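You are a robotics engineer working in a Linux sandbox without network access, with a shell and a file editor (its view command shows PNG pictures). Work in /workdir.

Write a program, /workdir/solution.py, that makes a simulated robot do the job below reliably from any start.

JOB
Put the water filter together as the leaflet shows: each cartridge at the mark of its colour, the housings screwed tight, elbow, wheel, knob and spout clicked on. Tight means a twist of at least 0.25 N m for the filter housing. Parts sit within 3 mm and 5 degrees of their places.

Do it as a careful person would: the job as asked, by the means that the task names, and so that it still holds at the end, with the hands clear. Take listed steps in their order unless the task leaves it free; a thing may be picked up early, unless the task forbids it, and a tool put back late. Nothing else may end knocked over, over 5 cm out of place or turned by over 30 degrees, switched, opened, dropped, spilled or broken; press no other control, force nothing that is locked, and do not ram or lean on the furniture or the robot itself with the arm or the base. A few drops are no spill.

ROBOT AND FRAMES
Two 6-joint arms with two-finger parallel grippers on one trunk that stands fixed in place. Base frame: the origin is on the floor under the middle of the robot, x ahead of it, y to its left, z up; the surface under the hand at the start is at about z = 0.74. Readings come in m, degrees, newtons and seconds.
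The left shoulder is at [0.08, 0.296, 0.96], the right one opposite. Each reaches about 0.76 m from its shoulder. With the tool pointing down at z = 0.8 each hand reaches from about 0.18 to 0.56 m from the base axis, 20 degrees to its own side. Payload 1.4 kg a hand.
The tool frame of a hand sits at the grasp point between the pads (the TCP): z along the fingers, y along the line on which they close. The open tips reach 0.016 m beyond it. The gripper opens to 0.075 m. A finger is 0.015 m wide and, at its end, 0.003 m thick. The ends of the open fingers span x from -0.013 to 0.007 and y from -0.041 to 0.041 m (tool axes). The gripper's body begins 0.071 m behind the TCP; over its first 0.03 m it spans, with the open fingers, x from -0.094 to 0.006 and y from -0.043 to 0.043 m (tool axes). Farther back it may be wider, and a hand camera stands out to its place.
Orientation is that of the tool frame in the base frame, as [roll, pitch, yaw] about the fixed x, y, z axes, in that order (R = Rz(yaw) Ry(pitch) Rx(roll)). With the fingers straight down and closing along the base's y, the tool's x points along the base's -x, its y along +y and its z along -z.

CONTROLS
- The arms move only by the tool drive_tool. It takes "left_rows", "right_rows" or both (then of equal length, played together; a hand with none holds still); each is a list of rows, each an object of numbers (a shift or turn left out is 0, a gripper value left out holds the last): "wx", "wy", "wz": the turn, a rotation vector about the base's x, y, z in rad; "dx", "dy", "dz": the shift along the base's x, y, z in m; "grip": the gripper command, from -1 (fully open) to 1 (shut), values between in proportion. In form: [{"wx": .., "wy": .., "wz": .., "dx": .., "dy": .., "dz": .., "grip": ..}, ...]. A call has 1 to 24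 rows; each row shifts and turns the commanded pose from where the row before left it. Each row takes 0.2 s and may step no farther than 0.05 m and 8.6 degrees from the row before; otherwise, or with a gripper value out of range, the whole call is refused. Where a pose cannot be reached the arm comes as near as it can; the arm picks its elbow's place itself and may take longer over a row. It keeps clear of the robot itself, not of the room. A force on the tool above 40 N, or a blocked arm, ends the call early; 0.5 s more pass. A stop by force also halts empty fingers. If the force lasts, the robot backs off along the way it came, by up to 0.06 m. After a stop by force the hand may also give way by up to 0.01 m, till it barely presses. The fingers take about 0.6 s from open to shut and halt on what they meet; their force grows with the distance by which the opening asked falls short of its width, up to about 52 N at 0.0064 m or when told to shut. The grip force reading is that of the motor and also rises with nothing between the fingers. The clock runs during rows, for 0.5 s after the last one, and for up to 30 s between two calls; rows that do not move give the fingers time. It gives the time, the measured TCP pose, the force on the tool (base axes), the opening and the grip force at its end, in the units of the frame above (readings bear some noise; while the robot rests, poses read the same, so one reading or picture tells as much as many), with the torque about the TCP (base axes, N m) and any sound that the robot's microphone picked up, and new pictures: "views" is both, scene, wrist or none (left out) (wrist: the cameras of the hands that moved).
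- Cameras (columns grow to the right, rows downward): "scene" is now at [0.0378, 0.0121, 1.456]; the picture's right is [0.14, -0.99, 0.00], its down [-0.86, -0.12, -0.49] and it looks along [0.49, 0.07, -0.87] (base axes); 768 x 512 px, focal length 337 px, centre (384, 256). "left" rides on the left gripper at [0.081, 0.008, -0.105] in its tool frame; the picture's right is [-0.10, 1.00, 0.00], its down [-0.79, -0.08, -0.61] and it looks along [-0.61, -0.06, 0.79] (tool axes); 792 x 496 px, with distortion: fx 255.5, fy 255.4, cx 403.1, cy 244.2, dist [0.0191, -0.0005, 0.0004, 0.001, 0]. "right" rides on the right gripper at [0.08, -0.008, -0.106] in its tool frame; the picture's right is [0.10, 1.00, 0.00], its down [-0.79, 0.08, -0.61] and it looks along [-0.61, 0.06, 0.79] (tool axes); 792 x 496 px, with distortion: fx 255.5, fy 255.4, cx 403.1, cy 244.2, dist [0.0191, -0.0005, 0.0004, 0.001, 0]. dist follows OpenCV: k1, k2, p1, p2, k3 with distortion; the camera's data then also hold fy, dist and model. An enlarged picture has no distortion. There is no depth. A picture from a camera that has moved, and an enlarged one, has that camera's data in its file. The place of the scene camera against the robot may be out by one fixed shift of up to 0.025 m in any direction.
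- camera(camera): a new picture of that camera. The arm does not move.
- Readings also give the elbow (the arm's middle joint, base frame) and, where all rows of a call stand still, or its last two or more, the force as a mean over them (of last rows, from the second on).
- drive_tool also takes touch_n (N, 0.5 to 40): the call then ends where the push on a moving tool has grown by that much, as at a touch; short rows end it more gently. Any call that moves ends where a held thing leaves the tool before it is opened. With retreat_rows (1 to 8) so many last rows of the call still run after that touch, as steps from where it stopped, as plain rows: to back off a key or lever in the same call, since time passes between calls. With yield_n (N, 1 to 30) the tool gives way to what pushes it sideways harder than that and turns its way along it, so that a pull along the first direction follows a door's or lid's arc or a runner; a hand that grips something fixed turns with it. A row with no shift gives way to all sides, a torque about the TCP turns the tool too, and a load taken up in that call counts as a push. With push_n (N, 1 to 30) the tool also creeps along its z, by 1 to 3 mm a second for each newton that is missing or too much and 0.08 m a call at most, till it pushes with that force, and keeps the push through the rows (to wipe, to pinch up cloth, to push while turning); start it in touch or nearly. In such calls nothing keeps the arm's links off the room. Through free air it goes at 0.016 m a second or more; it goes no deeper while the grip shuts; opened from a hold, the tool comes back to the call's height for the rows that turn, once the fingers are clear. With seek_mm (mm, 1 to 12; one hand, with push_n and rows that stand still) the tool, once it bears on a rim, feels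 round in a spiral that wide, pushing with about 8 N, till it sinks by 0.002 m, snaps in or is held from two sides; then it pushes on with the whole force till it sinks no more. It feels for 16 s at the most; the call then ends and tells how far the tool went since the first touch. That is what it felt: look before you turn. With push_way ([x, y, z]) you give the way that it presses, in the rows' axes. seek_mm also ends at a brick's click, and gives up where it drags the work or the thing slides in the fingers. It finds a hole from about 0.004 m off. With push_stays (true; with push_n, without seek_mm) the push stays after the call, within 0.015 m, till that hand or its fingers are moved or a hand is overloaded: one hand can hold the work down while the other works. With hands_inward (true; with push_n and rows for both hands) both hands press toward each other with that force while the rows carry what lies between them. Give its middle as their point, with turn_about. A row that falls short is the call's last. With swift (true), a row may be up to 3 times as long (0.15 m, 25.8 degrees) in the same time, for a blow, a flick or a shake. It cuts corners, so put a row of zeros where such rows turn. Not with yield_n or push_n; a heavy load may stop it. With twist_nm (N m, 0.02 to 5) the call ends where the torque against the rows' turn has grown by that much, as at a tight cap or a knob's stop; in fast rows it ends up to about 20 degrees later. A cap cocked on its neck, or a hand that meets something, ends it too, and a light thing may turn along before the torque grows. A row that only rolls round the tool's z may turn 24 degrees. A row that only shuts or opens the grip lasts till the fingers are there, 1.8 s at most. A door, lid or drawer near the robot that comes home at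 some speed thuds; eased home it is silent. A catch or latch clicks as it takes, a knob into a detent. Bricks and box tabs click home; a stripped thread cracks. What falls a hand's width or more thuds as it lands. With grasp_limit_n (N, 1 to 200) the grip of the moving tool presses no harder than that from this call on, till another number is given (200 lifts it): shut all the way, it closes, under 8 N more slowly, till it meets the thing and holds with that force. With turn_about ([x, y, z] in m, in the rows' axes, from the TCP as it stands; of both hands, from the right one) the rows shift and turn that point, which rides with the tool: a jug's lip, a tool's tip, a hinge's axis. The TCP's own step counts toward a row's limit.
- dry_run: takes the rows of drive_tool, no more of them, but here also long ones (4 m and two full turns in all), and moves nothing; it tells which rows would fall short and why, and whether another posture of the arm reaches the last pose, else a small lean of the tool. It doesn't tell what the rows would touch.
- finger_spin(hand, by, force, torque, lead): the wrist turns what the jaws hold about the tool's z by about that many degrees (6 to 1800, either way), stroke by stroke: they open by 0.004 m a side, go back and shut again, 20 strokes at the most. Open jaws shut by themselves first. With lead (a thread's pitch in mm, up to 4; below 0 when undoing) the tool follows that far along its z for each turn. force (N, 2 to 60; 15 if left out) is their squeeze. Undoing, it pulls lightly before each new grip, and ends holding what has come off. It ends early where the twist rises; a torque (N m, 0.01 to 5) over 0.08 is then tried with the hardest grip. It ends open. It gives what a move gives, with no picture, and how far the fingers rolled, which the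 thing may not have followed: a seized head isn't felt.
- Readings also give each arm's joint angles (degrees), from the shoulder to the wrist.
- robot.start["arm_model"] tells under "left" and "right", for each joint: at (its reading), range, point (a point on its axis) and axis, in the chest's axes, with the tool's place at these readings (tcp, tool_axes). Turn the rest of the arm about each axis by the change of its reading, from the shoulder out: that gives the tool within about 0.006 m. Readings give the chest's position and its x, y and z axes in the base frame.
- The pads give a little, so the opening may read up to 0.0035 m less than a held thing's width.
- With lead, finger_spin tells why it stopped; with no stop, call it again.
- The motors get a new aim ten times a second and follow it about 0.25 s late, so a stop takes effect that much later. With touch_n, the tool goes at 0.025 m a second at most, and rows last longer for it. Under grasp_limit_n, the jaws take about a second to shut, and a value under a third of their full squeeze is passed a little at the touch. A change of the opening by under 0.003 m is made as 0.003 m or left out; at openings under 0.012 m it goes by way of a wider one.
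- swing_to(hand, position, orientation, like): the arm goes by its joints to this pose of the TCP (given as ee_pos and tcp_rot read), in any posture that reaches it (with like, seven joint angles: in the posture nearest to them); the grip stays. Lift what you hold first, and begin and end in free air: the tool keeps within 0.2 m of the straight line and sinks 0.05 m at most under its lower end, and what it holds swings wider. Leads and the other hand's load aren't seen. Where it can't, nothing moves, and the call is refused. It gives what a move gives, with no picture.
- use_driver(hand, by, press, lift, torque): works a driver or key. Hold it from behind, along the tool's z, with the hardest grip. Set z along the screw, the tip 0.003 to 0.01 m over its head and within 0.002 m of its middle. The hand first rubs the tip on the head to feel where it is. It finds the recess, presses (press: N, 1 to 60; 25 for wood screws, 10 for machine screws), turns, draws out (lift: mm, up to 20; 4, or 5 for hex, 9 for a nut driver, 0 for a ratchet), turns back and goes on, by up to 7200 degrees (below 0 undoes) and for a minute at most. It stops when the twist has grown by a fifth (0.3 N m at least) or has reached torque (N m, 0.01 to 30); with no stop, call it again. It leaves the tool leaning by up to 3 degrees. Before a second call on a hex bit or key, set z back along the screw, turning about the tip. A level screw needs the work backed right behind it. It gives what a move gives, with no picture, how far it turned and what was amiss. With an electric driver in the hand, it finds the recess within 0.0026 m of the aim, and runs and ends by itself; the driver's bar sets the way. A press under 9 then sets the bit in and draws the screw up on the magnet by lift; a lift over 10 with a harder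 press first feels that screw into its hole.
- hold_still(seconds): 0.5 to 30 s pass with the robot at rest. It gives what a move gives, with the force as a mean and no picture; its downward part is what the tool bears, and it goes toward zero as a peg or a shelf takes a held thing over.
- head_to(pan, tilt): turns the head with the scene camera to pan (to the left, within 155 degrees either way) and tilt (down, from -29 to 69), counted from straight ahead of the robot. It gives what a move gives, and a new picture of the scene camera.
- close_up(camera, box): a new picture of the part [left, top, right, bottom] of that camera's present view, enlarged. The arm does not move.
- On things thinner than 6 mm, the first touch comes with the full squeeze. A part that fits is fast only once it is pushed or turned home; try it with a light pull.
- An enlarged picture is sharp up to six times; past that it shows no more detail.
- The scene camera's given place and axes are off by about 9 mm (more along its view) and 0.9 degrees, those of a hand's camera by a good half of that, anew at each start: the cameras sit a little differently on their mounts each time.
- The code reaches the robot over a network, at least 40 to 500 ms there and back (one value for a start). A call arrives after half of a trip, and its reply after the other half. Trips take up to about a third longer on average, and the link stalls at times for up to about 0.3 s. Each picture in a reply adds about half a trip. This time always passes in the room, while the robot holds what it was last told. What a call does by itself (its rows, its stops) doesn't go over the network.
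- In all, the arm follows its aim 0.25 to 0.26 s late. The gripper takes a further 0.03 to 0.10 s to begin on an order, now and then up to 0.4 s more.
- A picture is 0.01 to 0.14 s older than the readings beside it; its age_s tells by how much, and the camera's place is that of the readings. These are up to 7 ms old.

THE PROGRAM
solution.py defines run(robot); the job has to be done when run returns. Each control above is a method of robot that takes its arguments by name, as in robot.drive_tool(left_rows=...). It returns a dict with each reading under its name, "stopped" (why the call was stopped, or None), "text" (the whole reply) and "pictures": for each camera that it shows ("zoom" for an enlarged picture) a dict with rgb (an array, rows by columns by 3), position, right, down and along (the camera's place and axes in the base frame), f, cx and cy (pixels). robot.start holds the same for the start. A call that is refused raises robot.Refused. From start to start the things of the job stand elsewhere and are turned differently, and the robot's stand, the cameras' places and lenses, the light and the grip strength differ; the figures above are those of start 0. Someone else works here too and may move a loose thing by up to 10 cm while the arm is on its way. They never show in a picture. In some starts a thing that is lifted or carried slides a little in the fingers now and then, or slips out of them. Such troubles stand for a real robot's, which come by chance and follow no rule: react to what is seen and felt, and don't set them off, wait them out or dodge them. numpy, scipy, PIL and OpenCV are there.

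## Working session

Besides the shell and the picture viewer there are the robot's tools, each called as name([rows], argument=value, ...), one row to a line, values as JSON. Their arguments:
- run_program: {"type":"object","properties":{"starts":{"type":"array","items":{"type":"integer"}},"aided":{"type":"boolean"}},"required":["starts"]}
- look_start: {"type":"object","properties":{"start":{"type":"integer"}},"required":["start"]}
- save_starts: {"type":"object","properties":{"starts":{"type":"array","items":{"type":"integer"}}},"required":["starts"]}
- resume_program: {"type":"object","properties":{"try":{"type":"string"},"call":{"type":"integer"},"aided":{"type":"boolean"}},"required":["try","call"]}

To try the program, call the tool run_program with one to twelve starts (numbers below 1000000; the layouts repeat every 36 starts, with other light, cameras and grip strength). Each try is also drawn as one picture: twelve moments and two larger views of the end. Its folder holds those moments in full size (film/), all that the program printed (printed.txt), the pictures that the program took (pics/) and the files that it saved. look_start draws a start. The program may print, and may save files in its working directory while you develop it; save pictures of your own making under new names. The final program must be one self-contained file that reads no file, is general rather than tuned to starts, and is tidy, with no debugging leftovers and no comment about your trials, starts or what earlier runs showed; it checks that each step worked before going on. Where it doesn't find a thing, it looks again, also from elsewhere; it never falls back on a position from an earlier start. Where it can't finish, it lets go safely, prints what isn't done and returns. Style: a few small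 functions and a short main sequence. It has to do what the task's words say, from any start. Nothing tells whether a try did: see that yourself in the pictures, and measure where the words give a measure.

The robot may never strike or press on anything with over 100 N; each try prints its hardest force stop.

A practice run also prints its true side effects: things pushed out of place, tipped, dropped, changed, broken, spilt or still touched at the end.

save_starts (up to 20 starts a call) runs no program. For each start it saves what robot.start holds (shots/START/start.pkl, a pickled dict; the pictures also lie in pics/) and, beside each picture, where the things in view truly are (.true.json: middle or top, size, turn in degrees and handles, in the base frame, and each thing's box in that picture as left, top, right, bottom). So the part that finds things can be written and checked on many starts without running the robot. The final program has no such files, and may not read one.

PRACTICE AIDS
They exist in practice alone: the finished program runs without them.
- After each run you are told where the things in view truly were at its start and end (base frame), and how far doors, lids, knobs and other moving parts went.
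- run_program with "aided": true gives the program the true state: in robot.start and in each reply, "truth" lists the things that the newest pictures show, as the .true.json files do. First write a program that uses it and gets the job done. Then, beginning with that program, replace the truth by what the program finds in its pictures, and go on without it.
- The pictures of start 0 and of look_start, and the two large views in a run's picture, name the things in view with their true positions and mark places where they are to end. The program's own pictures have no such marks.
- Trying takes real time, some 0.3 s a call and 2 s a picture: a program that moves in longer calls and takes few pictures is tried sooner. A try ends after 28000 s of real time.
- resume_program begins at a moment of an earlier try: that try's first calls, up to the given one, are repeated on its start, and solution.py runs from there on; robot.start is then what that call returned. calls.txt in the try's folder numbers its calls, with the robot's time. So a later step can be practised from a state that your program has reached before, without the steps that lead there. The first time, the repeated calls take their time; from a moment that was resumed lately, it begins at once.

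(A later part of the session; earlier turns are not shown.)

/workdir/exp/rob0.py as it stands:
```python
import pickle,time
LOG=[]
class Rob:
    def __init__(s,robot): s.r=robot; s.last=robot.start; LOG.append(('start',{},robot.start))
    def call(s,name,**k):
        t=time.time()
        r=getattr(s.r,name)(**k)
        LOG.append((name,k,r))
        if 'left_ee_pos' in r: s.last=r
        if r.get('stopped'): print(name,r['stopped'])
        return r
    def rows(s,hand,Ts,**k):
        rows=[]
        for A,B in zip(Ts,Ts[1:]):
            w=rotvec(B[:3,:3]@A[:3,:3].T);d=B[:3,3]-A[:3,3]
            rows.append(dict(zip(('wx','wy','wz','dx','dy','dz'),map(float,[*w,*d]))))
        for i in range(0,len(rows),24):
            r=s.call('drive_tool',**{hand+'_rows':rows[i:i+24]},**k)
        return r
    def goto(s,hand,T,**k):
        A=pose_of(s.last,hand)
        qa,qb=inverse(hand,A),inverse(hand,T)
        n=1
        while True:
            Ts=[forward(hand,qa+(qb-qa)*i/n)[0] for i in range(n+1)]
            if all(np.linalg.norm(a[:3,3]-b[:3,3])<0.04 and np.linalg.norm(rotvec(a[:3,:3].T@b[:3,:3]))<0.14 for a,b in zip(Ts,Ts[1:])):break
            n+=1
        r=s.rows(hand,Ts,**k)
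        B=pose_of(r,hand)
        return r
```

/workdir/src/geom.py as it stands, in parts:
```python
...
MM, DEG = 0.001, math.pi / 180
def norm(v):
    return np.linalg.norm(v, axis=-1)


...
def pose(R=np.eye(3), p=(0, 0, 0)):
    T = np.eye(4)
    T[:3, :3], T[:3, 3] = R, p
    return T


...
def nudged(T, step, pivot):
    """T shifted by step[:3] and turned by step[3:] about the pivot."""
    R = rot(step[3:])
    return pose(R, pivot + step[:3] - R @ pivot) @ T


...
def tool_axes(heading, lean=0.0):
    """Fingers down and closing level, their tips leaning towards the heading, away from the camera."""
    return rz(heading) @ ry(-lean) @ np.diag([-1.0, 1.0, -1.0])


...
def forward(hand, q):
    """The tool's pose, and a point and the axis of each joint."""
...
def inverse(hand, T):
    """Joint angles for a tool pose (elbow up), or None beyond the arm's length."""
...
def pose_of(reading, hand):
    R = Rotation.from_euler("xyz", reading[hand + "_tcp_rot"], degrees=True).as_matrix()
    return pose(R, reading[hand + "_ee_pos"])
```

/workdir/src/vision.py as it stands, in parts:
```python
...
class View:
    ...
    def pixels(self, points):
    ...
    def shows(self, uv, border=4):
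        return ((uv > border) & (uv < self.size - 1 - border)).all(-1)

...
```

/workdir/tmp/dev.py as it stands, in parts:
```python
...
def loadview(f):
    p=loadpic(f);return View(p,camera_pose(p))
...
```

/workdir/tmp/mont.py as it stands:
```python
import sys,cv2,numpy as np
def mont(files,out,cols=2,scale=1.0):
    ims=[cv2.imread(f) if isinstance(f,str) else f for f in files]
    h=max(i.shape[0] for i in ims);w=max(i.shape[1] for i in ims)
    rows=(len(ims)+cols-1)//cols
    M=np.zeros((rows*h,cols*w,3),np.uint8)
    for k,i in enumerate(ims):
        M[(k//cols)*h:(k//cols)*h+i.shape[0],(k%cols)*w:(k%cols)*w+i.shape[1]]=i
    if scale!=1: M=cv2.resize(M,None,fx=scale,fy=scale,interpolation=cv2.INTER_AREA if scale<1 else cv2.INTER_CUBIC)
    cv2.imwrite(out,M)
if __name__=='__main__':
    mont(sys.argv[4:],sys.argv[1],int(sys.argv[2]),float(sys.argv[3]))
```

```bash
cd /workdir && cat > tmp/t12.py <<'EOF'
exec(open('/workdir/tmp/dev.py').read())
def jac(h,q):
    T,P,A=forward(h,q);return np.vstack([np.cross(A,T[:3,3]-P).T,A.T])
h='right'
for f in sys.argv[1:]:
  LOG=pickle.load(open(f,'rb'))
  cmd=pose_of(LOG[0][2],h);last=LOG[0][2];E=[];TA=[];qc0=inverse(h,cmd)
  for name,k,r in LOG[1:]:
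        if h+'_rows' in k or name=='hold_still':
            for row in k.get(h+'_rows',[]):
                cmd=nudged(cmd,np.array([row.get(a,0) for a in 'dx dy dz wx wy wz'.split()]),cmd[:3,3])
            T=pose_of(r,h);q=inverse(h,T);qc=inverse(h,cmd)
            tau=jac(h,q).T@np.r_[r.get(h+'_mean force',r[h+'_ft_force']),r[h+'_ft_torque']]
            print(name[0],len(k.get(h+'_rows',[])),'dcmd',(qc-qc0)/DEG,'move',(q-inverse(h,pose_of(last,h)))/DEG,'err',(q-qc)/DEG,'tau',tau);qc0=qc
            E.append(q-qc);TA.append(tau)
        if 'left_ee_pos' in r: last=r
  E=np.array(E);TA=np.array(TA)
  for j in range(6):
      c=np.polyfit(E[:,j],TA[:,j],1);print(j,c,'res deg',np.std(TA[:,j]-np.polyval(c,E[:,j]))/c[0]/DEG)
EOF
python tmp/t12.py runs/009_start5/log.pkl | cut -c1-190 | tail -36;python tmp/t12.py runs/009_start3/log.pkl | tail -6
```

```text
d 1 dcmd [ 0.19 -1.44  1.49 -1.6  -1.18  0.81] move [ 0.13 -1.49  1.65 -1.71 -0.99  0.59] err [-0.03  0.29 -0.21  0.16  0.26 -0.23] tau [-0.08 -0.06 -0.34 -0.23 -0.03 -0.03]
d 3 dcmd [ 0.16  3.23 -2.26  0.05  0.95 -0.52] move [ 0.22  2.9  -2.12 -0.    0.39 -0.04] err [ 0.02 -0.03 -0.07  0.11 -0.3   0.25] tau [-0.07  0.42  1.05  0.64 -0.05  0.02]
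d 1 dcmd [ 0.05  0.21 -0.27  0.21 -0.21  0.26] move [-0.07 -0.07  0.1  -0.13  0.14 -0.06] err [-0.1  -0.31  0.3  -0.24  0.05 -0.07] tau [ 0.13 -0.15  0.13  0.19  0.03  0.  ]
d 3 dcmd [-0.05 -0.12  0.54 -0.61  0.19 -0.18] move [ 0.02  0.1   0.06 -0.16 -0.01  0.01] err [-0.04 -0.1  -0.18  0.21 -0.15  0.12] tau [ 0.05 -0.3  -0.31 -0.11  0.02 -0.  ]
h 0 dcmd [0. 0. 0. 0. 0. 0.] move [0. 0. 0. 0. 0. 0.] err [-0.04 -0.1  -0.18  0.21 -0.15  0.12] tau [-0.03 -0.12 -0.06  0.03 -0.01  0.  ]
d 1 dcmd [ 0.4  -0.34  0.02 -0.09 -0.73  0.9 ] move [ 0.21 -0.11  0.27 -0.32 -0.37  0.76] err [-0.23  0.14  0.08 -0.02  0.22 -0.02] tau [-0.3   0.26  0.9   0.57 -0.16 -0.02]
d 3 dcmd [-0.73  1.29 -0.57 -1.02  1.09 -1.14] move [-0.36  0.87 -0.31 -0.91  0.58 -1.04] err [ 0.13 -0.28  0.33  0.09 -0.29  0.08] tau [0.28 0.18 0.7  0.48 0.12 0.03]
d 1 dcmd [-0.53 -1.57  4.77 -6.08  1.68 -1.44] move [-0.49 -0.97  4.04 -5.63  1.72 -1.22] err [ 0.18  0.31 -0.4   0.55 -0.25  0.3 ] tau [-0.1  -0.34 -0.93 -0.53 -0.05 -0.01]
d 3 dcmd [-0.22  0.35 -0.22  0.15  0.19  0.05] move [-0.19  0.05  0.3  -0.55  0.13 -0.14] err [ 0.22  0.01  0.11 -0.15 -0.32  0.11] tau [0.22 0.03 0.11 0.09 0.05 0.01]
d 1 dcmd [ 0.21 -0.2   0.42 -0.27 -0.16 -0.05] move [ 0.08 -0.04  0.07 -0.02  0.01 -0.01] err [ 0.09  0.17 -0.25  0.09 -0.15  0.15] tau [ 0.36 -0.21 -0.18 -0.06  0.16  0.06]
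d 3 dcmd [ 0.48 -0.1   0.2  -0.1  -0.99  0.37] move [ 0.41  0.01 -0.01  0.31 -0.84  0.16] err [ 0.03  0.29 -0.46  0.5  -0.01 -0.06] tau [-0.09  0.07  0.12  0.07 -0.06 -0.07]
d 1 dcmd [-1.39 -0.4   1.7  -1.82  1.91 -0.01] move [-1.26 -0.38  1.87 -1.82  1.77  0.03] err [ 0.16  0.31 -0.28  0.5  -0.15 -0.03] tau [-0.28 -0.07 -0.52 -0.33 -0.13 -0.02]
d 3 dcmd [-0.8   1.14 -0.83  0.06 -0.59  2.36] move [-0.77  0.74 -0.5  -0.26 -0.58  2.25] err [ 0.2  -0.09  0.04  0.18 -0.15 -0.13] tau [0.06 0.16 0.63 0.42 0.02 0.02]
h 0 dcmd [0. 0. 0. 0. 0. 0.] move [ 0.   -0.01 -0.02  0.02  0.    0.  ] err [ 0.2  -0.1   0.03  0.2  -0.15 -0.13] tau [ 0.02  0.02  0.23  0.16 -0.01 -0.01]
d 1 dcmd [-0.07  0.09  0.04 -0.15  0.1  -0.28] move [0. 0. 0. 0. 0. 0.] err [ 0.27 -0.19 -0.01  0.35 -0.25  0.15] tau [ 0.12 -0.14 -0.08 -0.02  0.04 -0.01]
d 3 dcmd [ 0.07  0.03  0.35 -0.17 -0.04  0.14] move [-0.    0.08  0.18 -0.26  0.1  -0.  ] err [ 0.2  -0.14 -0.19  0.25 -0.1   0.01] tau [-0.09 -0.27 -0.54 -0.29 -0.03  0.01]
d 1 dcmd [-0.17  0.22 -1.02  1.65  0.63  0.22] move [-0.15  0.16 -0.63  1.35  0.38  0.01] err [ 0.21 -0.2   0.21 -0.05 -0.35 -0.2 ] tau [-0.24  0.3   0.57  0.3  -0.11 -0.05]
d 3 dcmd [-0.05 -0.54  0.66 -0.18  0.22 -0.1 ] move [ 0.06 -0.1   0.42 -0.32  0.09  0.12] err [ 0.33  0.24 -0.03 -0.19 -0.48  0.01] tau [-0.06  0.   -0.48 -0.35 -0.03 -0.02]
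d 1 dcmd [ 2.66 -0.95  1.04  2.32 -1.28 -2.  ] move [ 2.47 -0.88  0.86  2.29 -1.06 -1.65] err [ 0.14  0.3  -0.22 -0.21 -0.27  0.35] tau [ 0.06 -0.17 -1.08 -0.81  0.03  0.03]
d 3 dcmd [-0.15  0.07  0.04 -0.12  0.29  0.24] move [-0.    0.03  0.02 -0.05  0.1  -0.  ] err [ 0.29  0.26 -0.24 -0.14 -0.45  0.12] tau [ 0.01 -0.01 -0.21 -0.16 -0.01 -0.02]
d 1 dcmd [-0.01 -0.14  0.57 -0.56  0.21 -0.24] move [-0.27 -0.4   0.94 -0.46  0.78 -0.21] err [ 0.02  0.01  0.13 -0.04  0.12  0.15] tau [ 0.05 -0.03  0.09  0.09  0.02  0.01]
d 3 dcmd [-0.78  0.53 -0.95  1.19  0.12 -1.04] move [-0.5   0.21 -0.72  1.01 -0.25 -0.98] err [ 0.31 -0.32  0.36 -0.23 -0.25  0.2 ] tau [0.08 0.29 0.44 0.22 0.03 0.03]
h 0 dcmd [0. 0. 0. 0. 0. 0.] move [-0.02  0.01 -0.01 -0.    0.02 -0.02] err [ 0.28 -0.31  0.35 -0.23 -0.24  0.19] tau [0.14 0.1  0.16 0.08 0.08 0.04]
d 1 dcmd [-1.75 -1.34  0.46 -0.75  2.59 -0.55] move [-1.92 -0.84  0.03 -0.18  2.71 -0.7 ] err [ 0.1   0.19 -0.08  0.34 -0.12  0.04] tau [ 0.4   0.09  0.   -0.05  0.11  0.01]
d 3 dcmd [-1.37 -2.87  7.97 -8.87  3.19  2.17] move [-1.3  -2.98  8.06 -9.12  3.19  1.88] err [ 0.18  0.09  0.    0.09 -0.13 -0.25] tau [ 0.01 -0.07 -0.61 -0.4  -0.02 -0.  ]
d 1 dcmd [ 0.01  0.03 -0.01 -0.03 -0.16  0.06] move [-0.05 -0.02  0.05 -0.08  0.01  0.39] err [0.13 0.03 0.06 0.04 0.04 0.09] tau [ 0.13  0.    0.3   0.23  0.03 -0.01]
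d 3 dcmd [-0.07 -0.11  0.22 -0.17  0.18 -0.19] move [0. 0. 0. 0. 0. 0.] err [ 0.2   0.14 -0.16  0.21 -0.14  0.27] tau [ 0.06  0.11  0.1   0.05  0.03 -0.02]
d 1 dcmd [ 0.12 -0.35  0.93 -1.08 -0.19 -0.4 ] move [-0.04 -0.27  0.83 -1.03 -0.   -0.32] err [ 0.04  0.22 -0.25  0.27  0.05  0.35] tau [ 0.02 -0.09 -0.9  -0.57  0.02  0.03]
d 3 dcmd [ 0.16 -1.69  1.53 -0.46 -1.39  1.71] move [ 0.28 -1.68  1.66 -0.79 -1.35  1.35] err [ 0.16  0.23 -0.12 -0.06  0.09 -0.01] tau [-0.13 -0.01 -0.5  -0.37 -0.07  0.  ]
d 1 dcmd [ 0.5   1.13  3.98 -7.48 -1.55  3.24] move [ 0.23  0.67  3.49 -6.61 -1.3   3.21] err [-0.11 -0.23 -0.6   0.8   0.34 -0.04] tau [ 0.   -0.43 -0.18  0.03 -0.   -0.05]
0 [14.    0.03] res deg 0.7837954752152293
1 [-12.92  -0.03] res deg -0.8361327514629575
2 [51.17 -0.02] res deg 0.48855316863239895
3 [-17.09  -0.04] res deg -1.0683165072793475
4 [0.61 0.02] res deg 7.8373287747747025
5 [ 4.76 -0.  ] res deg 0.3817751645278644
0 [15.59  0.01] res deg 0.546476293796462
1 [-7.13  0.02] res deg -2.0935109804906338
2 [38.2   0.02] res deg 0.7867650743161789
3 [-9.45  0.  ] res deg -2.0605766771125866
4 [-0.98  0.  ] res deg -4.019089378196251
5 [2.46 0.  ] res deg 0.7211448931647889
```

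```bash
cd /workdir && cat > exp/e6.py <<'EOF'
def run(robot):
    R=Rob(robot);rng=np.random.default_rng(1);h='right'
    aim=[pose_of(robot.start,h)]
    def send(qs,**k):
        Ts=[aim[0]]+[forward(h,q)[0] for q in qs];aim[0]=Ts[-1]
        return inverse(h,pose_of(R.rows(h,Ts,**k),h))
    q=inverse(h,aim[0]);qa=q
    out={}
    for i in range(24):
        G=pose(tool_axes(0.3+rng.normal()*0.2,0.7+rng.normal()*.1),np.array([0.5,-0.15,0.95])+rng.normal(size=3)*[.03,.03,.01]);g=inverse(h,G)
        n=max(3,int(abs(g-qa).max()/0.05)+1)
        mode=i%4;qs=[qa+(g-qa)*(j+1)/n for j in range(n)];qa=g
        if mode==3:
            s=np.sign(g-q);qs+=[g+s*a*DEG for a in (0.6,0.6,-0.45,-0.45,0.3,0.3,-0.15,0)]
        q=send(qs);errs=[]
        for it in range(5):
            errs.append(norm(forward(h,q)[0][:3,3]-G[:3,3])/MM)
            if it==4:break
            e=g-q;big=abs(e)>0.04*DEG
            if mode in(0,3): qa=qa+e
            else:
                b=(0.15 if mode==1 else 0.25)*DEG
                qa=np.where(big,np.where((qa-q)*np.sign(e)>b,qa+e,g+b*np.sign(e)),qa)
            q=send([qa])
        out.setdefault(mode,[]).append(errs)
    for m in out: print(m,np.round(np.mean(out[m],0),2),np.round(np.max(out[m],0),2))
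    pickle.dump(LOG,open('log.pkl','wb'))
EOF
cat src/geom.py exp/rob0.py exp/e6.py > solution.py
```

```text
(no output)
```

run_program(starts=[3,5,8])

```text
start 3: the program ran to its end; ended at 154 s after 120 calls; force stops 0; side effects: none; picture: runs/010_start3/film.png
truly, at the start (base frame, m): filter base middle [0.534, -0.054, 0.769], turned -90.0 degrees; sealing ring middle [0.321, 0.057, 0.756], turned -102.0 degrees; sediment cartridge middle [0.398, 0.162, 0.785], turned -159.0 degrees; sealing ring middle [0.303, -0.031, 0.756], turned -102.0 degrees; carbon cartridge middle [0.658, 0.319, 0.785], turned 18.0 degrees; sealing ring middle [0.285, -0.119, 0.756], turned -102.0 degrees; mineral cartridge middle [0.434, 0.369, 0.785], turned 78.0 degrees; filter housing middle [0.475, -0.373, 0.768], turned 94.0 degrees; filter housing middle [0.256, -0.481, 0.768], turned 69.0 degrees; filter housing middle [0.5, -0.515, 0.768], turned -9.0 degrees; inlet elbow middle [0.435, 0.301, 0.749], turned 80.0 degrees; month wheel middle [0.381, 0.269, 0.746], turned -148.0 degrees; flow knob middle [0.314, -0.235, 0.751], turned -50.0 degrees; swan neck spout middle [0.617, -0.413, 0.829], turned 25.0 degrees; seal rest middle [0.303, -0.031, 0.747], turned -102.0 degrees; spout block middle [0.599, -0.374, 0.757], turned -65.0 degrees
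truly, at the end (base frame, m): filter base middle [0.534, -0.054, 0.769], turned -90.0 degrees; sealing ring middle [0.321, 0.057, 0.756], turned -102.0 degrees; sediment cartridge middle [0.398, 0.162, 0.785], turned -159.0 degrees; sealing ring middle [0.303, -0.031, 0.756], turned -102.0 degrees; carbon cartridge middle [0.658, 0.319, 0.785], turned 18.0 degrees; sealing ring middle [0.285, -0.119, 0.756], turned -102.0 degrees; mineral cartridge middle [0.434, 0.369, 0.785], turned 78.0 degrees; filter housing middle [0.475, -0.373, 0.768], turned 94.0 degrees; filter housing middle [0.256, -0.481, 0.768], turned 69.0 degrees; filter housing middle [0.5, -0.515, 0.768], turned -9.0 degrees; inlet elbow middle [0.435, 0.301, 0.749], turned 80.0 degrees; month wheel middle [0.381, 0.269, 0.746], turned -148.0 degrees; flow knob middle [0.314, -0.235, 0.751], turned -50.0 degrees; swan neck spout middle [0.617, -0.413, 0.829], turned 25.0 degrees; spout block middle [0.599, -0.374, 0.757], turned -65.0 degrees; water filter leaflet middle [0.751, -0.024, 0.873], turned -86.0 degrees
0 [2.16 1.35 1.08 1.1  0.76] [3.52 2.46 2.27 1.79 1.44]
1 [1.74 1.21 1.51 1.91 1.3 ] [2.29 2.1  2.44 3.96 2.18]
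2 [2.21 1.58 2.01 1.8  2.62] [2.8  2.55 3.1  3.55 4.16]
3 [2.06 1.2  1.14 0.89 0.7 ] [2.91 1.99 2.3  1.57 1.36]

start 5: the program ran to its end; ended at 136 s after 120 calls; force stops 0; side effects: none; picture: runs/010_start5/film.png
truly, at the start (base frame, m): filter base middle [0.591, -0.002, 0.769], turned -75.0 degrees; sealing ring middle [0.407, 0.125, 0.756], turned -92.0 degrees; sediment cartridge middle [0.698, 0.33, 0.785], turned -166.0 degrees; sealing ring middle [0.404, 0.035, 0.756], turned -92.0 degrees; carbon cartridge middle [0.688, 0.443, 0.785], turned -141.0 degrees; sealing ring middle [0.4, -0.055, 0.756], turned -92.0 degrees; mineral cartridge middle [0.478, 0.399, 0.785], turned -86.0 degrees; filter housing middle [0.542, -0.295, 0.8], turned -87.0 degrees; filter housing middle [0.38, -0.418, 0.768], turned -161.0 degrees; filter housing middle [0.51, -0.431, 0.768], turned -70.0 degrees; inlet elbow middle [0.65, 0.269, 0.749], turned -35.0 degrees; month wheel middle [0.436, 0.317, 0.746], turned 10.0 degrees; flow knob middle [0.397, -0.254, 0.751], turned -50.0 degrees; swan neck spout middle [0.646, -0.32, 0.829], turned -36.0 degrees; seal rest middle [0.404, 0.035, 0.747], turned -92.0 degrees
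truly, at the end (base frame, m): filter base middle [0.591, -0.002, 0.769], turned -75.0 degrees; sealing ring middle [0.407, 0.125, 0.756], turned -92.0 degrees; sediment cartridge middle [0.698, 0.33, 0.785], turned -166.0 degrees; sealing ring middle [0.404, 0.035, 0.756], turned -92.0 degrees; carbon cartridge middle [0.688, 0.443, 0.785], turned -141.0 degrees; sealing ring middle [0.4, -0.055, 0.756], turned -92.0 degrees; mineral cartridge middle [0.478, 0.399, 0.785], turned -86.0 degrees; filter housing middle [0.542, -0.295, 0.8], turned -87.0 degrees; filter housing middle [0.38, -0.418, 0.768], turned -161.0 degrees; filter housing middle [0.51, -0.431, 0.768], turned -70.0 degrees; inlet elbow middle [0.65, 0.269, 0.749], turned -35.0 degrees; month wheel middle [0.436, 0.317, 0.746], turned 10.0 degrees; flow knob middle [0.397, -0.254, 0.751], turned -50.0 degrees; swan neck spout middle [0.646, -0.32, 0.829], turned -36.0 degrees; spout block middle [0.671, -0.286, 0.757], turned -126.0 degrees; seal rest middle [0.404, 0.035, 0.747], turned -92.0 degrees
0 [2.42 1.25 1.03 1.27 1.37] [3.44 2.05 3.05 2.41 2.4 ]
1 [1.39 1.34 1.1  0.87 1.27] [2.39 2.73 2.26 1.39 1.82]
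2 [1.57 0.95 1.72 1.56 1.81] [2.18 1.56 3.21 2.47 2.77]
3 [1.11 0.94 0.98 1.15 1.03] [1.43 1.77 1.65 3.04 1.69]

start 8: the program ran to its end; ended at 153 s after 120 calls; force stops 0; side effects: none; picture: runs/010_start8/film.png
truly, at the start (base frame, m): filter base middle [0.454, 0.112, 0.769], turned -91.0 degrees; sealing ring middle [0.288, 0.146, 0.756], turned -87.0 degrees; sediment cartridge middle [0.528, 0.389, 0.785], turned 20.0 degrees; sealing ring middle [0.293, 0.056, 0.756], turned -87.0 degrees; carbon cartridge middle [0.51, 0.452, 0.785], turned -101.0 degrees; sealing ring middle [0.299, -0.034, 0.756], turned -87.0 degrees; mineral cartridge middle [0.337, 0.492, 0.785], turned -54.0 degrees; filter housing middle [0.33, -0.175, 0.768], turned -80.0 degrees; filter housing middle [0.343, -0.363, 0.768], turned -125.0 degrees; filter housing middle [0.503, -0.213, 0.768], turned 103.0 degrees; inlet elbow middle [0.4, 0.496, 0.749], turned -6.0 degrees; month wheel middle [0.304, 0.308, 0.746], turned -1.0 degrees; flow knob middle [0.26, -0.175, 0.751], turned 91.0 degrees; swan neck spout middle [0.626, -0.181, 0.829], turned -33.0 degrees; seal rest middle [0.293, 0.056, 0.747], turned -87.0 degrees; spout block middle [0.649, -0.146, 0.757], turned -123.0 degrees
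truly, at the end (base frame, m): filter base middle [0.454, 0.112, 0.769], turned -91.0 degrees; sealing ring middle [0.288, 0.146, 0.756], turned -87.0 degrees; sediment cartridge middle [0.528, 0.389, 0.785], turned 20.0 degrees; sealing ring middle [0.293, 0.056, 0.756], turned -87.0 degrees; carbon cartridge middle [0.51, 0.452, 0.785], turned -101.0 degrees; sealing ring middle [0.299, -0.034, 0.756], turned -87.0 degrees; mineral cartridge middle [0.337, 0.492, 0.785], turned -54.0 degrees; filter housing middle [0.33, -0.175, 0.768], turned -80.0 degrees; filter housing middle [0.343, -0.363, 0.768], turned -125.0 degrees; filter housing middle [0.503, -0.213, 0.768], turned 103.0 degrees; inlet elbow middle [0.4, 0.496, 0.749], turned -6.0 degrees; month wheel middle [0.304, 0.308, 0.746], turned -1.0 degrees; flow knob middle [0.26, -0.175, 0.751], turned 91.0 degrees; swan neck spout middle [0.626, -0.181, 0.829], turned -33.0 degrees; spout block middle [0.649, -0.146, 0.757], turned -123.0 degrees; seal rest middle [0.293, 0.056, 0.747], turned -87.0 degrees
0 [1.94 0.95 1.12 1.21 1.06] [3.55 1.55 2.08 1.61 1.45]
1 [1.85 1.09 1.49 1.43 1.09] [2.81 1.47 1.93 2.13 1.46]
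2 [2.18 1.76 1.88 1.4  2.68] [3.72 2.94 2.6  2.66 4.85]
3 [1.81 1.12 1.19 1.02 0.66] [2.97 2.14 2.86 2.3  1.15]
```

```bash
cd /workdir && python tmp/t12.py runs/010_start5/log.pkl | cut -c1-140 | sed -n '1,62p'
```

```text
d 24 dcmd [-16.25   1.12  22.51 -68.22   6.12 -34.72] move [-16.25   0.83  22.31 -67.92   6.13 -34.6 ] err [-0.   -0.29 -0.2   0.3   0.02  0
d 1 dcmd [ 0.    0.29  0.2  -0.3  -0.02 -0.13] move [-0.    0.2   0.23 -0.53  0.01  0.01] err [-0.   -0.38 -0.17  0.08  0.04  0.26] tau [ 0.
d 1 dcmd [ 0.    0.09 -0.03  0.23 -0.03 -0.13] move [ 0.03  0.2  -0.2   0.39 -0.04 -0.45] err [ 0.03 -0.27 -0.33  0.25  0.03 -0.05] tau [-0.
d 1 dcmd [-0.03 -0.11  0.17 -0.17  0.02  0.31] move [ 0.01  0.02  0.09 -0.11  0.02  0.08] err [ 0.07 -0.14 -0.41  0.31  0.03 -0.28] tau [ 0.
d 1 dcmd [-0.04 -0.13  0.07 -0.06 -0.01  0.23] move [ 0.17  0.03  0.    0.15 -0.22  0.39] err [ 0.28  0.01 -0.48  0.52 -0.19 -0.13] tau [-0.
d 6 dcmd [  6.81  10.08 -16.46  13.62  -4.24   3.4 ] move [  6.56   9.7  -15.65  12.97  -4.07   3.57] err [ 0.03 -0.37  0.33 -0.13 -0.01  0.
d 1 dcmd [ 0.    0.37 -0.33  0.15 -0.    0.  ] move [-0.01  0.25 -0.2   0.14 -0.   -0.01] err [ 0.02 -0.48  0.47 -0.14 -0.02  0.02] tau [-0.
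d 1 dcmd [-0.    0.11 -0.14  0.    0.   -0.  ] move [ 0.    0.08 -0.09  0.02  0.1   0.  ] err [ 0.03 -0.52  0.51 -0.13  0.08  0.02] tau [-0.
d 1 dcmd [ 0.   -0.   -0.05  0.   -0.15  0.  ] move [-0.    0.02 -0.03  0.01  0.   -0.  ] err [ 0.02 -0.5   0.53 -0.12  0.23  0.02] tau [ 0.
d 1 dcmd [ 0.    0.   -0.    0.   -0.08  0.  ] move [-0.03  0.11 -0.33  0.   -0.13  0.06] err [-0.01 -0.38  0.2  -0.11  0.18  0.08] tau [0.1
d 8 dcmd [  0.59 -13.62  22.57 -15.32  -3.17   4.15] move [  0.58 -12.95  22.16 -15.15  -2.98   4.  ] err [-0.02  0.28 -0.21  0.05  0.37 -0.
d 1 dcmd [-0.   -0.28  0.25 -0.25 -0.37  0.25] move [ 0.05 -0.12 -0.01  0.05 -0.48  0.18] err [ 0.04  0.45 -0.47  0.35  0.27 -0.14] tau [-0.
d 1 dcmd [ 0.   -0.16  0.22 -0.1   0.62 -0.5 ] move [ 0.05 -0.17  0.41 -0.44  0.18 -0.41] err [ 0.08  0.44 -0.28  0.01 -0.18 -0.05] tau [-0.
d 1 dcmd [-0.25  0.   -0.72  0.6  -0.5   0.5 ] move [-0.25 -0.04 -0.52  0.76 -0.34  0.48] err [ 0.08  0.4  -0.08  0.17 -0.02 -0.07] tau [-0.
d 1 dcmd [ 0.5  0.7  0.5 -0.5  0.5 -0.5] move [ 0.44  0.02  0.73 -0.95  0.31 -0.34] err [ 0.02 -0.28  0.15 -0.28 -0.21  0.09] tau [-0.35 -0.
d 11 dcmd [-4.93  3.19 -6.58  6.39  7.07 -8.26] move [-4.77  3.78 -7.13  6.97  7.   -8.2 ] err [ 0.18  0.31 -0.39  0.29 -0.27  0.15] tau [-0
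d 1 dcmd [-0.18 -0.31  0.39 -0.29  0.27 -0.15] move [-0.31 -0.33  0.63 -0.62  0.64 -0.43] err [ 0.05  0.28 -0.16 -0.03  0.09 -0.12] tau [ 0.
d 1 dcmd [ 0.13  0.03 -0.23  0.33 -0.36  0.28] move [ 0.16  0.02 -0.17  0.4  -0.4   0.4 ] err [ 0.07  0.27 -0.1   0.04  0.06 -0.  ] tau [-0.
d 1 dcmd [-0.03  0.01 -0.06 -0.07  0.03 -0.12] move [-0.09  0.03 -0.12  0.01  0.07 -0.06] err [ 0.01  0.29 -0.16  0.12  0.1   0.06] tau [ 0.
d 1 dcmd [ 0.07 -0.02  0.06 -0.08 -0.04 -0.06] move [ 0.08 -0.13  0.19 -0.27 -0.07  0.01] err [ 0.03  0.18 -0.03 -0.07  0.07  0.13] tau [-0.
d 6 dcmd [  6.31  15.93 -17.05   2.88  -8.25  10.13] move [  6.24  15.41 -17.29   3.57  -8.16   9.79] err [-0.04 -0.34 -0.26  0.62  0.16 -0.
d 1 dcmd [ 0.04  0.34  0.26 -0.62 -0.16  0.2 ] move [-0.01  0.17  0.31 -0.78 -0.16  0.29] err [-0.1  -0.5  -0.21  0.46  0.17 -0.12] tau [ 0.
d 1 dcmd [ 0.05  0.16 -0.05  0.16 -0.01 -0.09] move [ 0.12  0.38  0.14  0.08 -0.02 -0.04] err [-0.03 -0.29 -0.02  0.39  0.16 -0.06] tau [-0.
d 1 dcmd [-0.07 -0.21 -0.19  0.08  0.01 -0.05] move [-0.03 -0.02  0.05 -0.33 -0.06  0.04] err [ 0.01 -0.09  0.22 -0.02  0.08  0.03] tau [-0.
d 1 dcmd [-0.04 -0.2  -0.24  0.4   0.07 -0.1 ] move [-0.01  0.05 -0.12  0.17  0.01 -0.  ] err [ 0.04  0.15  0.34 -0.25  0.02  0.13] tau [0.3
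d 8 dcmd [  3.27 -11.82   9.77   5.17 -15.24  20.17] move [  3.23 -12.     9.9    4.66 -15.03  19.66] err [-0.01 -0.04  0.48 -0.76  0.23 -0.
d 1 dcmd [ 0.    0.   -0.48  0.76 -0.23  0.38] move [-0.   -0.01 -0.45  1.41 -0.1   0.6 ] err [-0.01 -0.04  0.5  -0.11  0.36 -0.16] tau [-0.
d 1 dcmd [ 0.    0.15  0.   -0.91 -0.13 -0.53] move [ 0.02  0.01 -0.4  -0.4  -0.29 -0.14] err [ 0.01 -0.18  0.11  0.4   0.19  0.23] tau [-0.
d 1 dcmd [ 0.    0.    0.63 -0.25  0.51 -0.08] move [ 0.12 -0.03  0.65 -0.66  0.1  -0.15] err [ 0.13 -0.21  0.13 -0.01 -0.21  0.15] tau [-0.
d 1 dcmd [-0.15  0.06 -0.3   0.55  0.06  0.38] move [-0.19  0.06 -0.19  0.67  0.31 -0.06] err [ 0.09 -0.21  0.24  0.11  0.04 -0.29] tau [0.1
d 14 dcmd [  0.     7.42 -13.24   8.53  26.97 -37.74] move [ -0.07   7.44 -13.39   8.42  26.81 -37.38] err [ 0.02 -0.19  0.09  0.   -0.12  0
d 1 dcmd [-0.    0.25 -0.25  0.    0.25 -0.25] move [ 0.08 -0.01  0.1  -0.07  0.07 -0.27] err [ 0.1  -0.45  0.44 -0.07 -0.3   0.06] tau [-0.
d 1 dcmd [-0.25  0.2  -0.19  0.25  0.05  0.5 ] move [-0.08  0.35 -0.51  0.36 -0.04  0.4 ] err [ 0.27 -0.3   0.12  0.04 -0.38 -0.04] tau [-0.
d 1 dcmd [-0.   -0.7   0.69 -0.5   0.08 -0.5 ] move [-0.1  -0.2   0.48 -0.15  0.46 -0.44] err [ 0.17  0.2  -0.09  0.38 -0.    0.02] tau [-0.
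d 1 dcmd [ 0.5   0.5  -0.5  -0.13 -0.63  0.5 ] move [ 0.36  0.07 -0.14 -0.14 -0.78  0.5 ] err [ 0.02 -0.23  0.27  0.38 -0.15  0.02] tau [0.0
d 17 dcmd [ -3.44 -16.13  23.96 -12.02  -6.96  11.22] move [ -3.57 -16.05  23.66 -12.15  -6.85  11.26] err [-0.11 -0.15 -0.04  0.25 -0.05  0
d 1 dcmd [ 0.11  0.15  0.04 -0.25  0.05 -0.06] move [ 0.2   0.17 -0.15  0.08 -0.01 -0.  ] err [-0.02 -0.13 -0.23  0.58 -0.1   0.11] tau [-0.
d 1 dcmd [-0.09 -0.02  0.19 -0.33  0.06 -0.06] move [-0.02 -0.02  0.04 -0.12  0.02 -0.01] err [ 0.05 -0.13 -0.37  0.78 -0.14  0.16] tau [-0.
d 1 dcmd [-0.07 -0.    0.15 -0.21  0.04 -0.04] move [ 0.   -0.   -0.02  0.02  0.    0.  ] err [ 0.12 -0.14 -0.53  1.01 -0.18  0.2 ] tau [-0.
d 1 dcmd [-0.07  0.    0.16 -0.23  0.04 -0.04] move [-0.22 -0.06  0.13 -0.36  0.25 -0.17] err [-0.03 -0.2  -0.57  0.88  0.03  0.08] tau [-0.
d 6 dcmd [ -3.46   8.48 -11.41   5.05 -10.85  14.84] move [ -3.2    8.25 -10.5    3.9  -10.68  14.35] err [ 0.23 -0.43  0.34 -0.27  0.2  -0.
d 1 dcmd [-0.23  0.43 -0.34  0.27 -0.2   0.41] move [-0.33  0.55 -0.95  0.89 -0.33  0.77] err [ 0.12 -0.31 -0.26  0.34  0.07 -0.06] tau [ 0.
d 1 dcmd [ 0.1  -0.12  0.61 -0.61  0.13 -0.36] move [ 0.04 -0.01  0.56 -0.66  0.01 -0.06] err [ 0.06 -0.2  -0.31  0.3  -0.04  0.24] tau [-0.
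d 1 dcmd [ 0.06 -0.11  0.05  0.04  0.11 -0.29] move [-0.01 -0.04  0.36 -0.27  0.26 -0.33] err [-0.02 -0.13 -0.01 -0.02  0.11  0.21] tau [ 0.
d 1 dcmd [ 0.08 -0.07 -0.31  0.32 -0.15  0.03] move [ 0.01  0.01 -0.01  0.   -0.01  0.01] err [-0.08 -0.05  0.29 -0.33  0.25  0.19] tau [-0.
d 3 dcmd [ 4.68 -3.52  4.15 -5.7   6.01 -8.49] move [ 4.72 -3.12  3.48 -5.03  5.59 -8.32] err [-0.04  0.36 -0.38  0.34 -0.17  0.36] tau [-0.
d 1 dcmd [-0.   -0.36  0.38 -0.34  0.17 -0.36] move [ 0.16 -0.44  0.44 -0.51  0.16 -0.36] err [ 0.12  0.28 -0.32  0.17 -0.18  0.35] tau [-0.
d 1 dcmd [-0.15  0.51 -0.53  0.49  0.   -0.  ] move [-0.17  0.09  0.04  0.15  0.36 -0.27] err [ 0.1  -0.14  0.25 -0.17  0.17  0.08] tau [0.1
d 1 dcmd [ 0.3   0.   -0.1   0.   -0.34  0.51] move [ 0.11 -0.   -0.28  0.2  -0.43  0.38] err [-0.09 -0.15  0.08  0.03  0.08 -0.04] tau [0.1
d 1 dcmd [-0.3  -0.    0.4  -0.3   0.32 -0.3 ] move [-0.16 -0.1   0.22 -0.23  0.13 -0.05] err [ 0.05 -0.25 -0.1   0.1  -0.11  0.21] tau [-0.
d 6 dcmd [ -6.41   9.06 -14.75  10.48   5.41  -7.1 ] move [ -6.26   9.05 -14.26  10.05   5.32  -7.01] err [ 0.2  -0.26  0.4  -0.33 -0.2   0.
d 1 dcmd [-0.25  0.26 -0.4   0.33  0.25 -0.3 ] move [-0.24 -0.07 -0.09  0.07  0.14 -0.19] err [ 0.21 -0.58  0.7  -0.6  -0.3   0.42] tau [-0.
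d 1 dcmd [ 0.5   0.33 -0.31  0.27  0.05 -0.12] move [ 0.32  0.64 -0.87  0.74  0.14 -0.42] err [ 0.03 -0.27  0.14 -0.12 -0.22  0.12] tau [0.2
d 1 dcmd [-0.5  -0.83  0.95 -0.85 -0.55  0.67] move [-0.28 -0.27  0.7  -0.67 -0.48  0.44] err [ 0.25  0.3  -0.12  0.06 -0.15 -0.11] tau [ 0.
d 1 dcmd [ 0.   -0.05 -0.5   0.5   0.5  -0.5 ] move [-0.12 -0.03 -0.25  0.53  0.61 -0.2 ] err [ 0.13  0.31  0.13  0.09 -0.03  0.19] tau [0.3
d 17 dcmd [  1.23 -11.88  23.93 -21.2  -11.57  12.8 ] move [  1.29 -12.25  23.82 -21.17 -11.77  12.76] err [ 0.19 -0.05  0.02  0.11 -0.23  0
d 1 dcmd [-0.19  0.05 -0.02 -0.11  0.23 -0.15] move [-0.19 -0.04  0.01 -0.    0.23 -0.14] err [ 0.19 -0.15  0.05  0.22 -0.23  0.16] tau [-0.
d 1 dcmd [ 0.    0.1  -0.03 -0.11 -0.   -0.01] move [ 0.01  0.01  0.01 -0.02 -0.01  0.01] err [ 0.2  -0.23  0.09  0.31 -0.23  0.18] tau [0.4
d 1 dcmd [-0.01  0.08 -0.04 -0.09  0.01 -0.02] move [-0.01  0.13 -0.36  0.14 -0.08  0.05] err [ 0.21 -0.18 -0.23  0.55 -0.32  0.26] tau [0.0
d 1 dcmd [-0.01 -0.05  0.32 -0.23  0.09 -0.07] move [-0.07 -0.04  0.21 -0.32  0.32 -0.35] err [ 0.14 -0.18 -0.34  0.46 -0.09 -0.02] tau [-0.
d 4 dcmd [-0.95 -4.21  1.44  6.01  9.54 -9.79] move [-1.   -4.1   1.8   5.57  9.6  -9.61] err [ 0.09 -0.07  0.02  0.01 -0.03  0.15] tau [ 0.
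d 1 dcmd [-0.09  0.07 -0.02 -0.01  0.03 -0.15] move [-0.07  0.12 -0.12  0.1   0.05 -0.06] err [ 0.1  -0.02 -0.08  0.13 -0.01  0.24] tau [ 0.
```

save_starts(starts=[100,101,102,103,104,105,106,107,108,109,110,111])

```text
shots/100: start.pkl, pics/000_scene.true.json, pics/000_right.true.json, pics/000_left.true.json
shots/101: start.pkl, pics/000_scene.true.json, pics/000_right.true.json, pics/000_left.true.json
shots/102: start.pkl, pics/000_scene.true.json, pics/000_right.true.json, pics/000_left.true.json
shots/103: start.pkl, pics/000_scene.true.json, pics/000_right.true.json, pics/000_left.true.json
shots/104: start.pkl, pics/000_scene.true.json, pics/000_right.true.json, pics/000_left.true.json
shots/105: start.pkl, pics/000_scene.true.json, pics/000_right.true.json, pics/000_left.true.json
shots/106: start.pkl, pics/000_scene.true.json, pics/000_right.true.json, pics/000_left.true.json
shots/107: start.pkl, pics/000_scene.true.json, pics/000_right.true.json, pics/000_left.true.json
shots/108: start.pkl, pics/000_scene.true.json, pics/000_right.true.json, pics/000_left.true.json
shots/109: start.pkl, pics/000_scene.true.json, pics/000_right.true.json, pics/000_left.true.json
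shots/110: start.pkl, pics/000_scene.true.json, pics/000_right.true.json, pics/000_left.true.json
shots/111: start.pkl, pics/000_scene.true.json, pics/000_right.true.json, pics/000_left.true.json
```

```bash
cd /workdir && python tmp/mont.py tmp/m.png 4 0.6 $(for s in 100 101 102 103 104 105 106 107 108 109 110 111; do ls shots/$s/pics/*scene.png; done) && python - <<'EOF'
import json,glob
for s in (0,1,6,7,9,27,29,32,33,5,8):
    t=json.load(open(glob.glob(f'/workdir/shots/{s}/pics/*scene.true.json')[0]))['things']
    print(s,[(x['name'][-7:],x['centre'],x['size'] if 'leaf' in x['name'] else '',x['yaw'],x['tilt']) for x in t if any(k in x['name'] for k in('leaflet','base','neck'))])
EOF
```

```text
0 [('er base', [0.539, 0.164, 0.769], '', -102.0, 0), ('k spout', [0.587, -0.159, 0.829], '', 11.0, 4)]
1 [('er base', [0.595, 0.123, 0.769], '', 99.0, 0), ('k spout', [0.586, -0.246, 0.829], '', 9.0, 4)]
6 [('er base', [0.567, 0.006, 0.769], '', 85.0, 0), ('k spout', [0.63, -0.386, 0.829], '', 6.0, 4)]
7 [('er base', [0.56, -0.023, 0.769], '', 87.0, 0), ('k spout', [0.606, -0.359, 0.829], '', 15.0, 4)]
9 [('er base', [0.55, 0.118, 0.769], '', 74.0, 0), ('k spout', [0.678, -0.205, 0.829], '', 31.0, 4)]
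27 [('er base', [0.557, 0.12, 0.769], '', 97.0, 0), ('k spout', [0.695, -0.188, 0.829], '', 7.0, 4)]
29 [('er base', [0.468, -0.012, 0.769], '', 77.0, 0), ('k spout', [0.503, -0.361, 0.829], '', 2.0, 4)]
32 [('er base', [0.62, 0.054, 0.769], '', 84.0, 0), ('k spout', [0.73, -0.299, 0.829], '', 9.0, 4)]
33 [('er base', [0.612, 0.028, 0.769], '', 87.0, 0), ('k spout', [0.72, -0.301, 0.829], '', 32.0, 4)]
5 [('er base', [0.591, -0.002, 0.769], '', -75.0, 0), ('k spout', [0.646, -0.32, 0.829], '', -36.0, 4)]
8 [('er base', [0.454, 0.112, 0.769], '', -91.0, 0), ('k spout', [0.626, -0.181, 0.829], '', -33.0, 4)]
```

View /workdir/tmp/m.png

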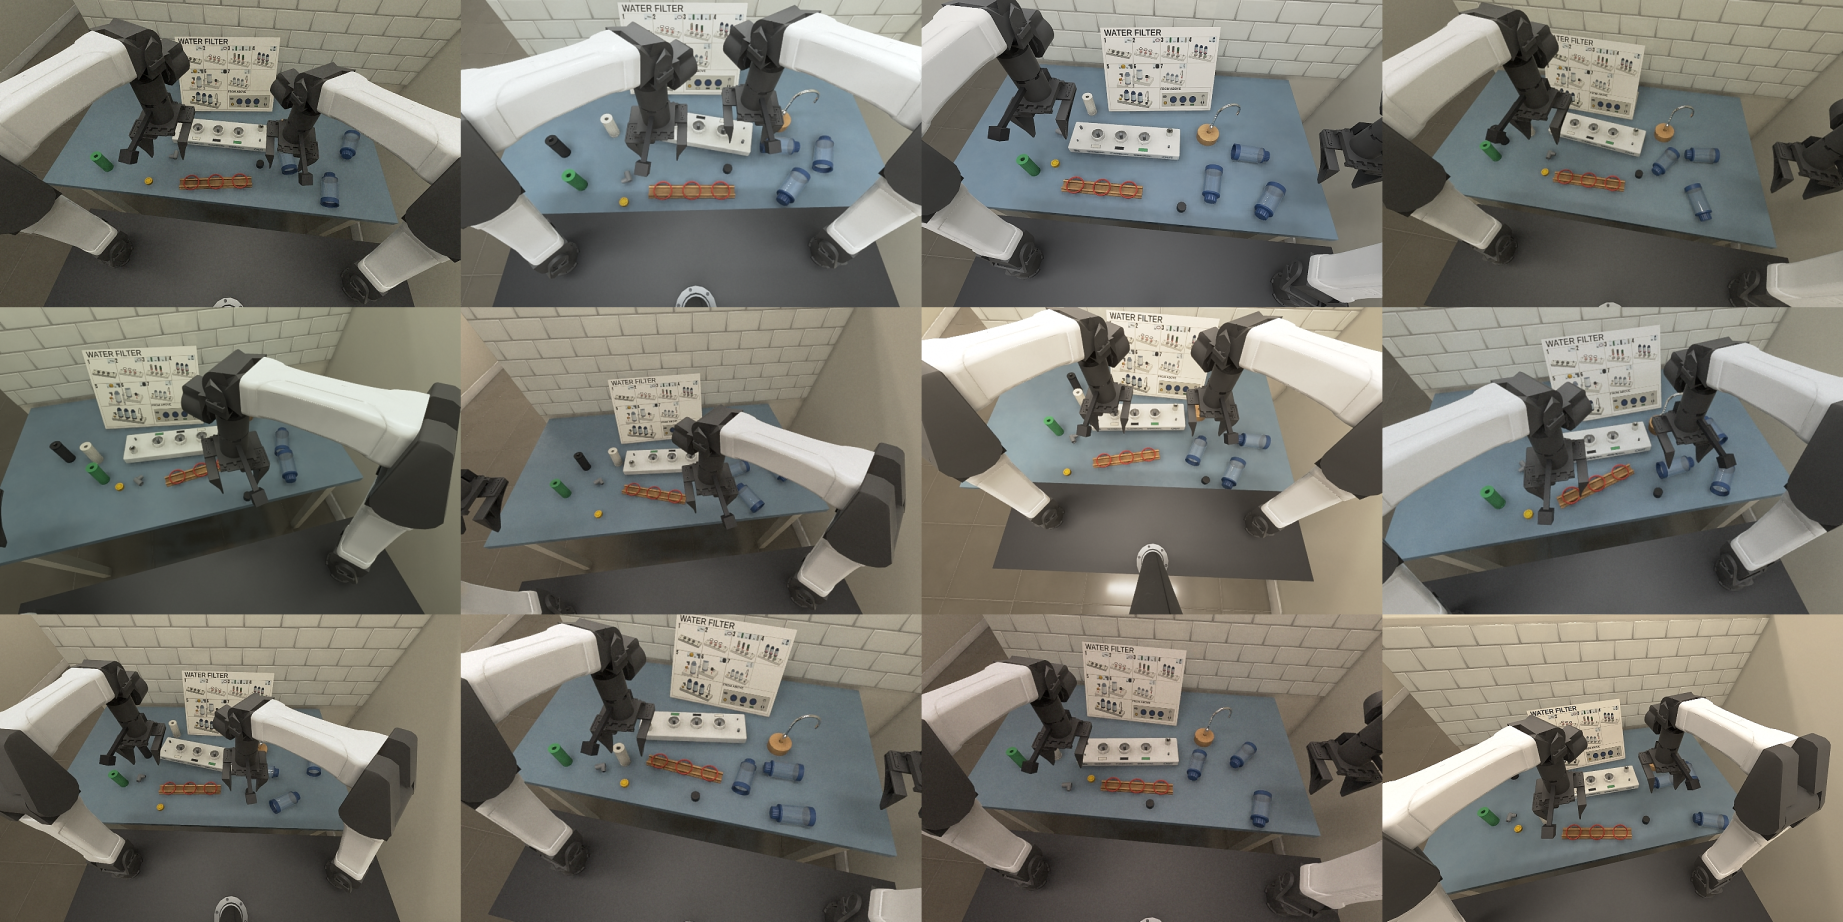

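```bash
cd /workdir && cat > tmp/t13.py <<'EOF'
exec(open('/workdir/tmp/dev.py').read())
from collections import defaultdict
st=defaultdict(list);tab=[]
for s in list(range(36))+list(range(100,112)):
    f=glob.glob(f'/workdir/shots/{s}/pics/*scene.png')[0];v=loadview(f)
    T=json.load(open(f.replace('.png','.true.json')))['things']
    L=np.log(v.rgb.astype(np.float32)+12)
    g=np.stack(np.meshgrid(np.arange(.25,.75,.02),np.arange(-.55,.55,.02),[.74]),-1).reshape(-1,3)
    uv=v.pixels(g);uv=uv[v.shows(uv)].astype(int);c=L[uv[:,1],uv[:,0]];b=c[:,2]-c[:,0]
    t=np.median(c[b>=np.percentile(b,65)],0);tab.append([t.mean(),t[0]-t[1],t[2]-t[1]])
    for x in T:
        if 'box' not in x: continue
        l,tp,r,bt=x['box'];c=(L[max(tp,0):bt,max(l,0):r].reshape(-1,3)-t)
        if len(c)<20:continue
        c=np.c_[c.mean(1),c[:,0]-c[:,1],c[:,2]-c[:,1]]
        n=x['name']
        key={'base':c[:,0],'ring':c[:,1],'sediment':c[:,0],'carbon':-c[:,0],'mineral':-c[:,1]-c[:,2],'housing':c[:,2]-c[:,1],'elbow':c[:,1]-c[:,2],'wheel':-c[:,2],'knob':-c[:,0],'rest':-c[:,2],'block':-c[:,2],'leaflet':c[:,0]}
        for k in key:
            if k in n: st[k].append(np.median(c[key[k]>=np.percentile(key[k],75 if k not in('ring',) else 88)],0))
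print('table',np.percentile(tab,[5,50,95],axis=0))
for k in st: print(k,len(st[k]),*np.percentile(st[k],[15,50,85],axis=0))
for s in range(36):
    for f in glob.glob(f'/workdir/shots/{s}/pics/*.true.json'):
        for x in json.load(open(f))['things']:
            if 'leaflet' in x['name'] and s<12: print(s,x)
EOF
python tmp/t13.py
```

```text
table [[ 4.7  -0.15  0.  ]
 [ 4.82 -0.12  0.04]
 [ 5.01 -0.08  0.09]]
base 48 [ 0.46  0.12 -0.11] [ 0.53  0.13 -0.1 ] [ 0.55  0.14 -0.09]
ring 143 [-0.6   0.75 -0.38] [-0.46  0.79 -0.34] [-0.37  0.82 -0.3 ]
sediment 40 [ 0.12  0.13 -0.14] [ 0.4   0.14 -0.13] [ 0.52  0.15 -0.11]
carbon 35 [-1.17  0.09 -0.08] [-1.13  0.1  -0.06] [-1.08  0.11 -0.05]
mineral 48 [-0.58 -0.41 -0.47] [-0.52 -0.41 -0.46] [-0.46 -0.39 -0.45]
housing 136 [-0.63 -0.12  0.14] [-0.54 -0.1   0.2 ] [-0.44 -0.04  0.22]
elbow 44 [-0.15  0.12 -0.08] [-0.02  0.12 -0.07] [ 0.03  0.13 -0.07]
wheel 47 [-0.3   0.29 -1.3 ] [-0.12  0.33 -1.24] [-0.01  0.34 -1.18]
knob 45 [-1.22  0.02 -0.04] [-1.05  0.04 -0.02] [-0.89  0.06 -0.01]
rest 46 [-0.47  0.39 -0.46] [-0.31  0.4  -0.42] [-0.22  0.42 -0.4 ]
block 24 [-0.44  0.32 -0.42] [ 0.01  0.34 -0.4 ] [ 0.08  0.36 -0.35]
leaflet 1 [ 0.52  0.16 -0.12] [ 0.52  0.16 -0.12] [ 0.52  0.16 -0.12]
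```

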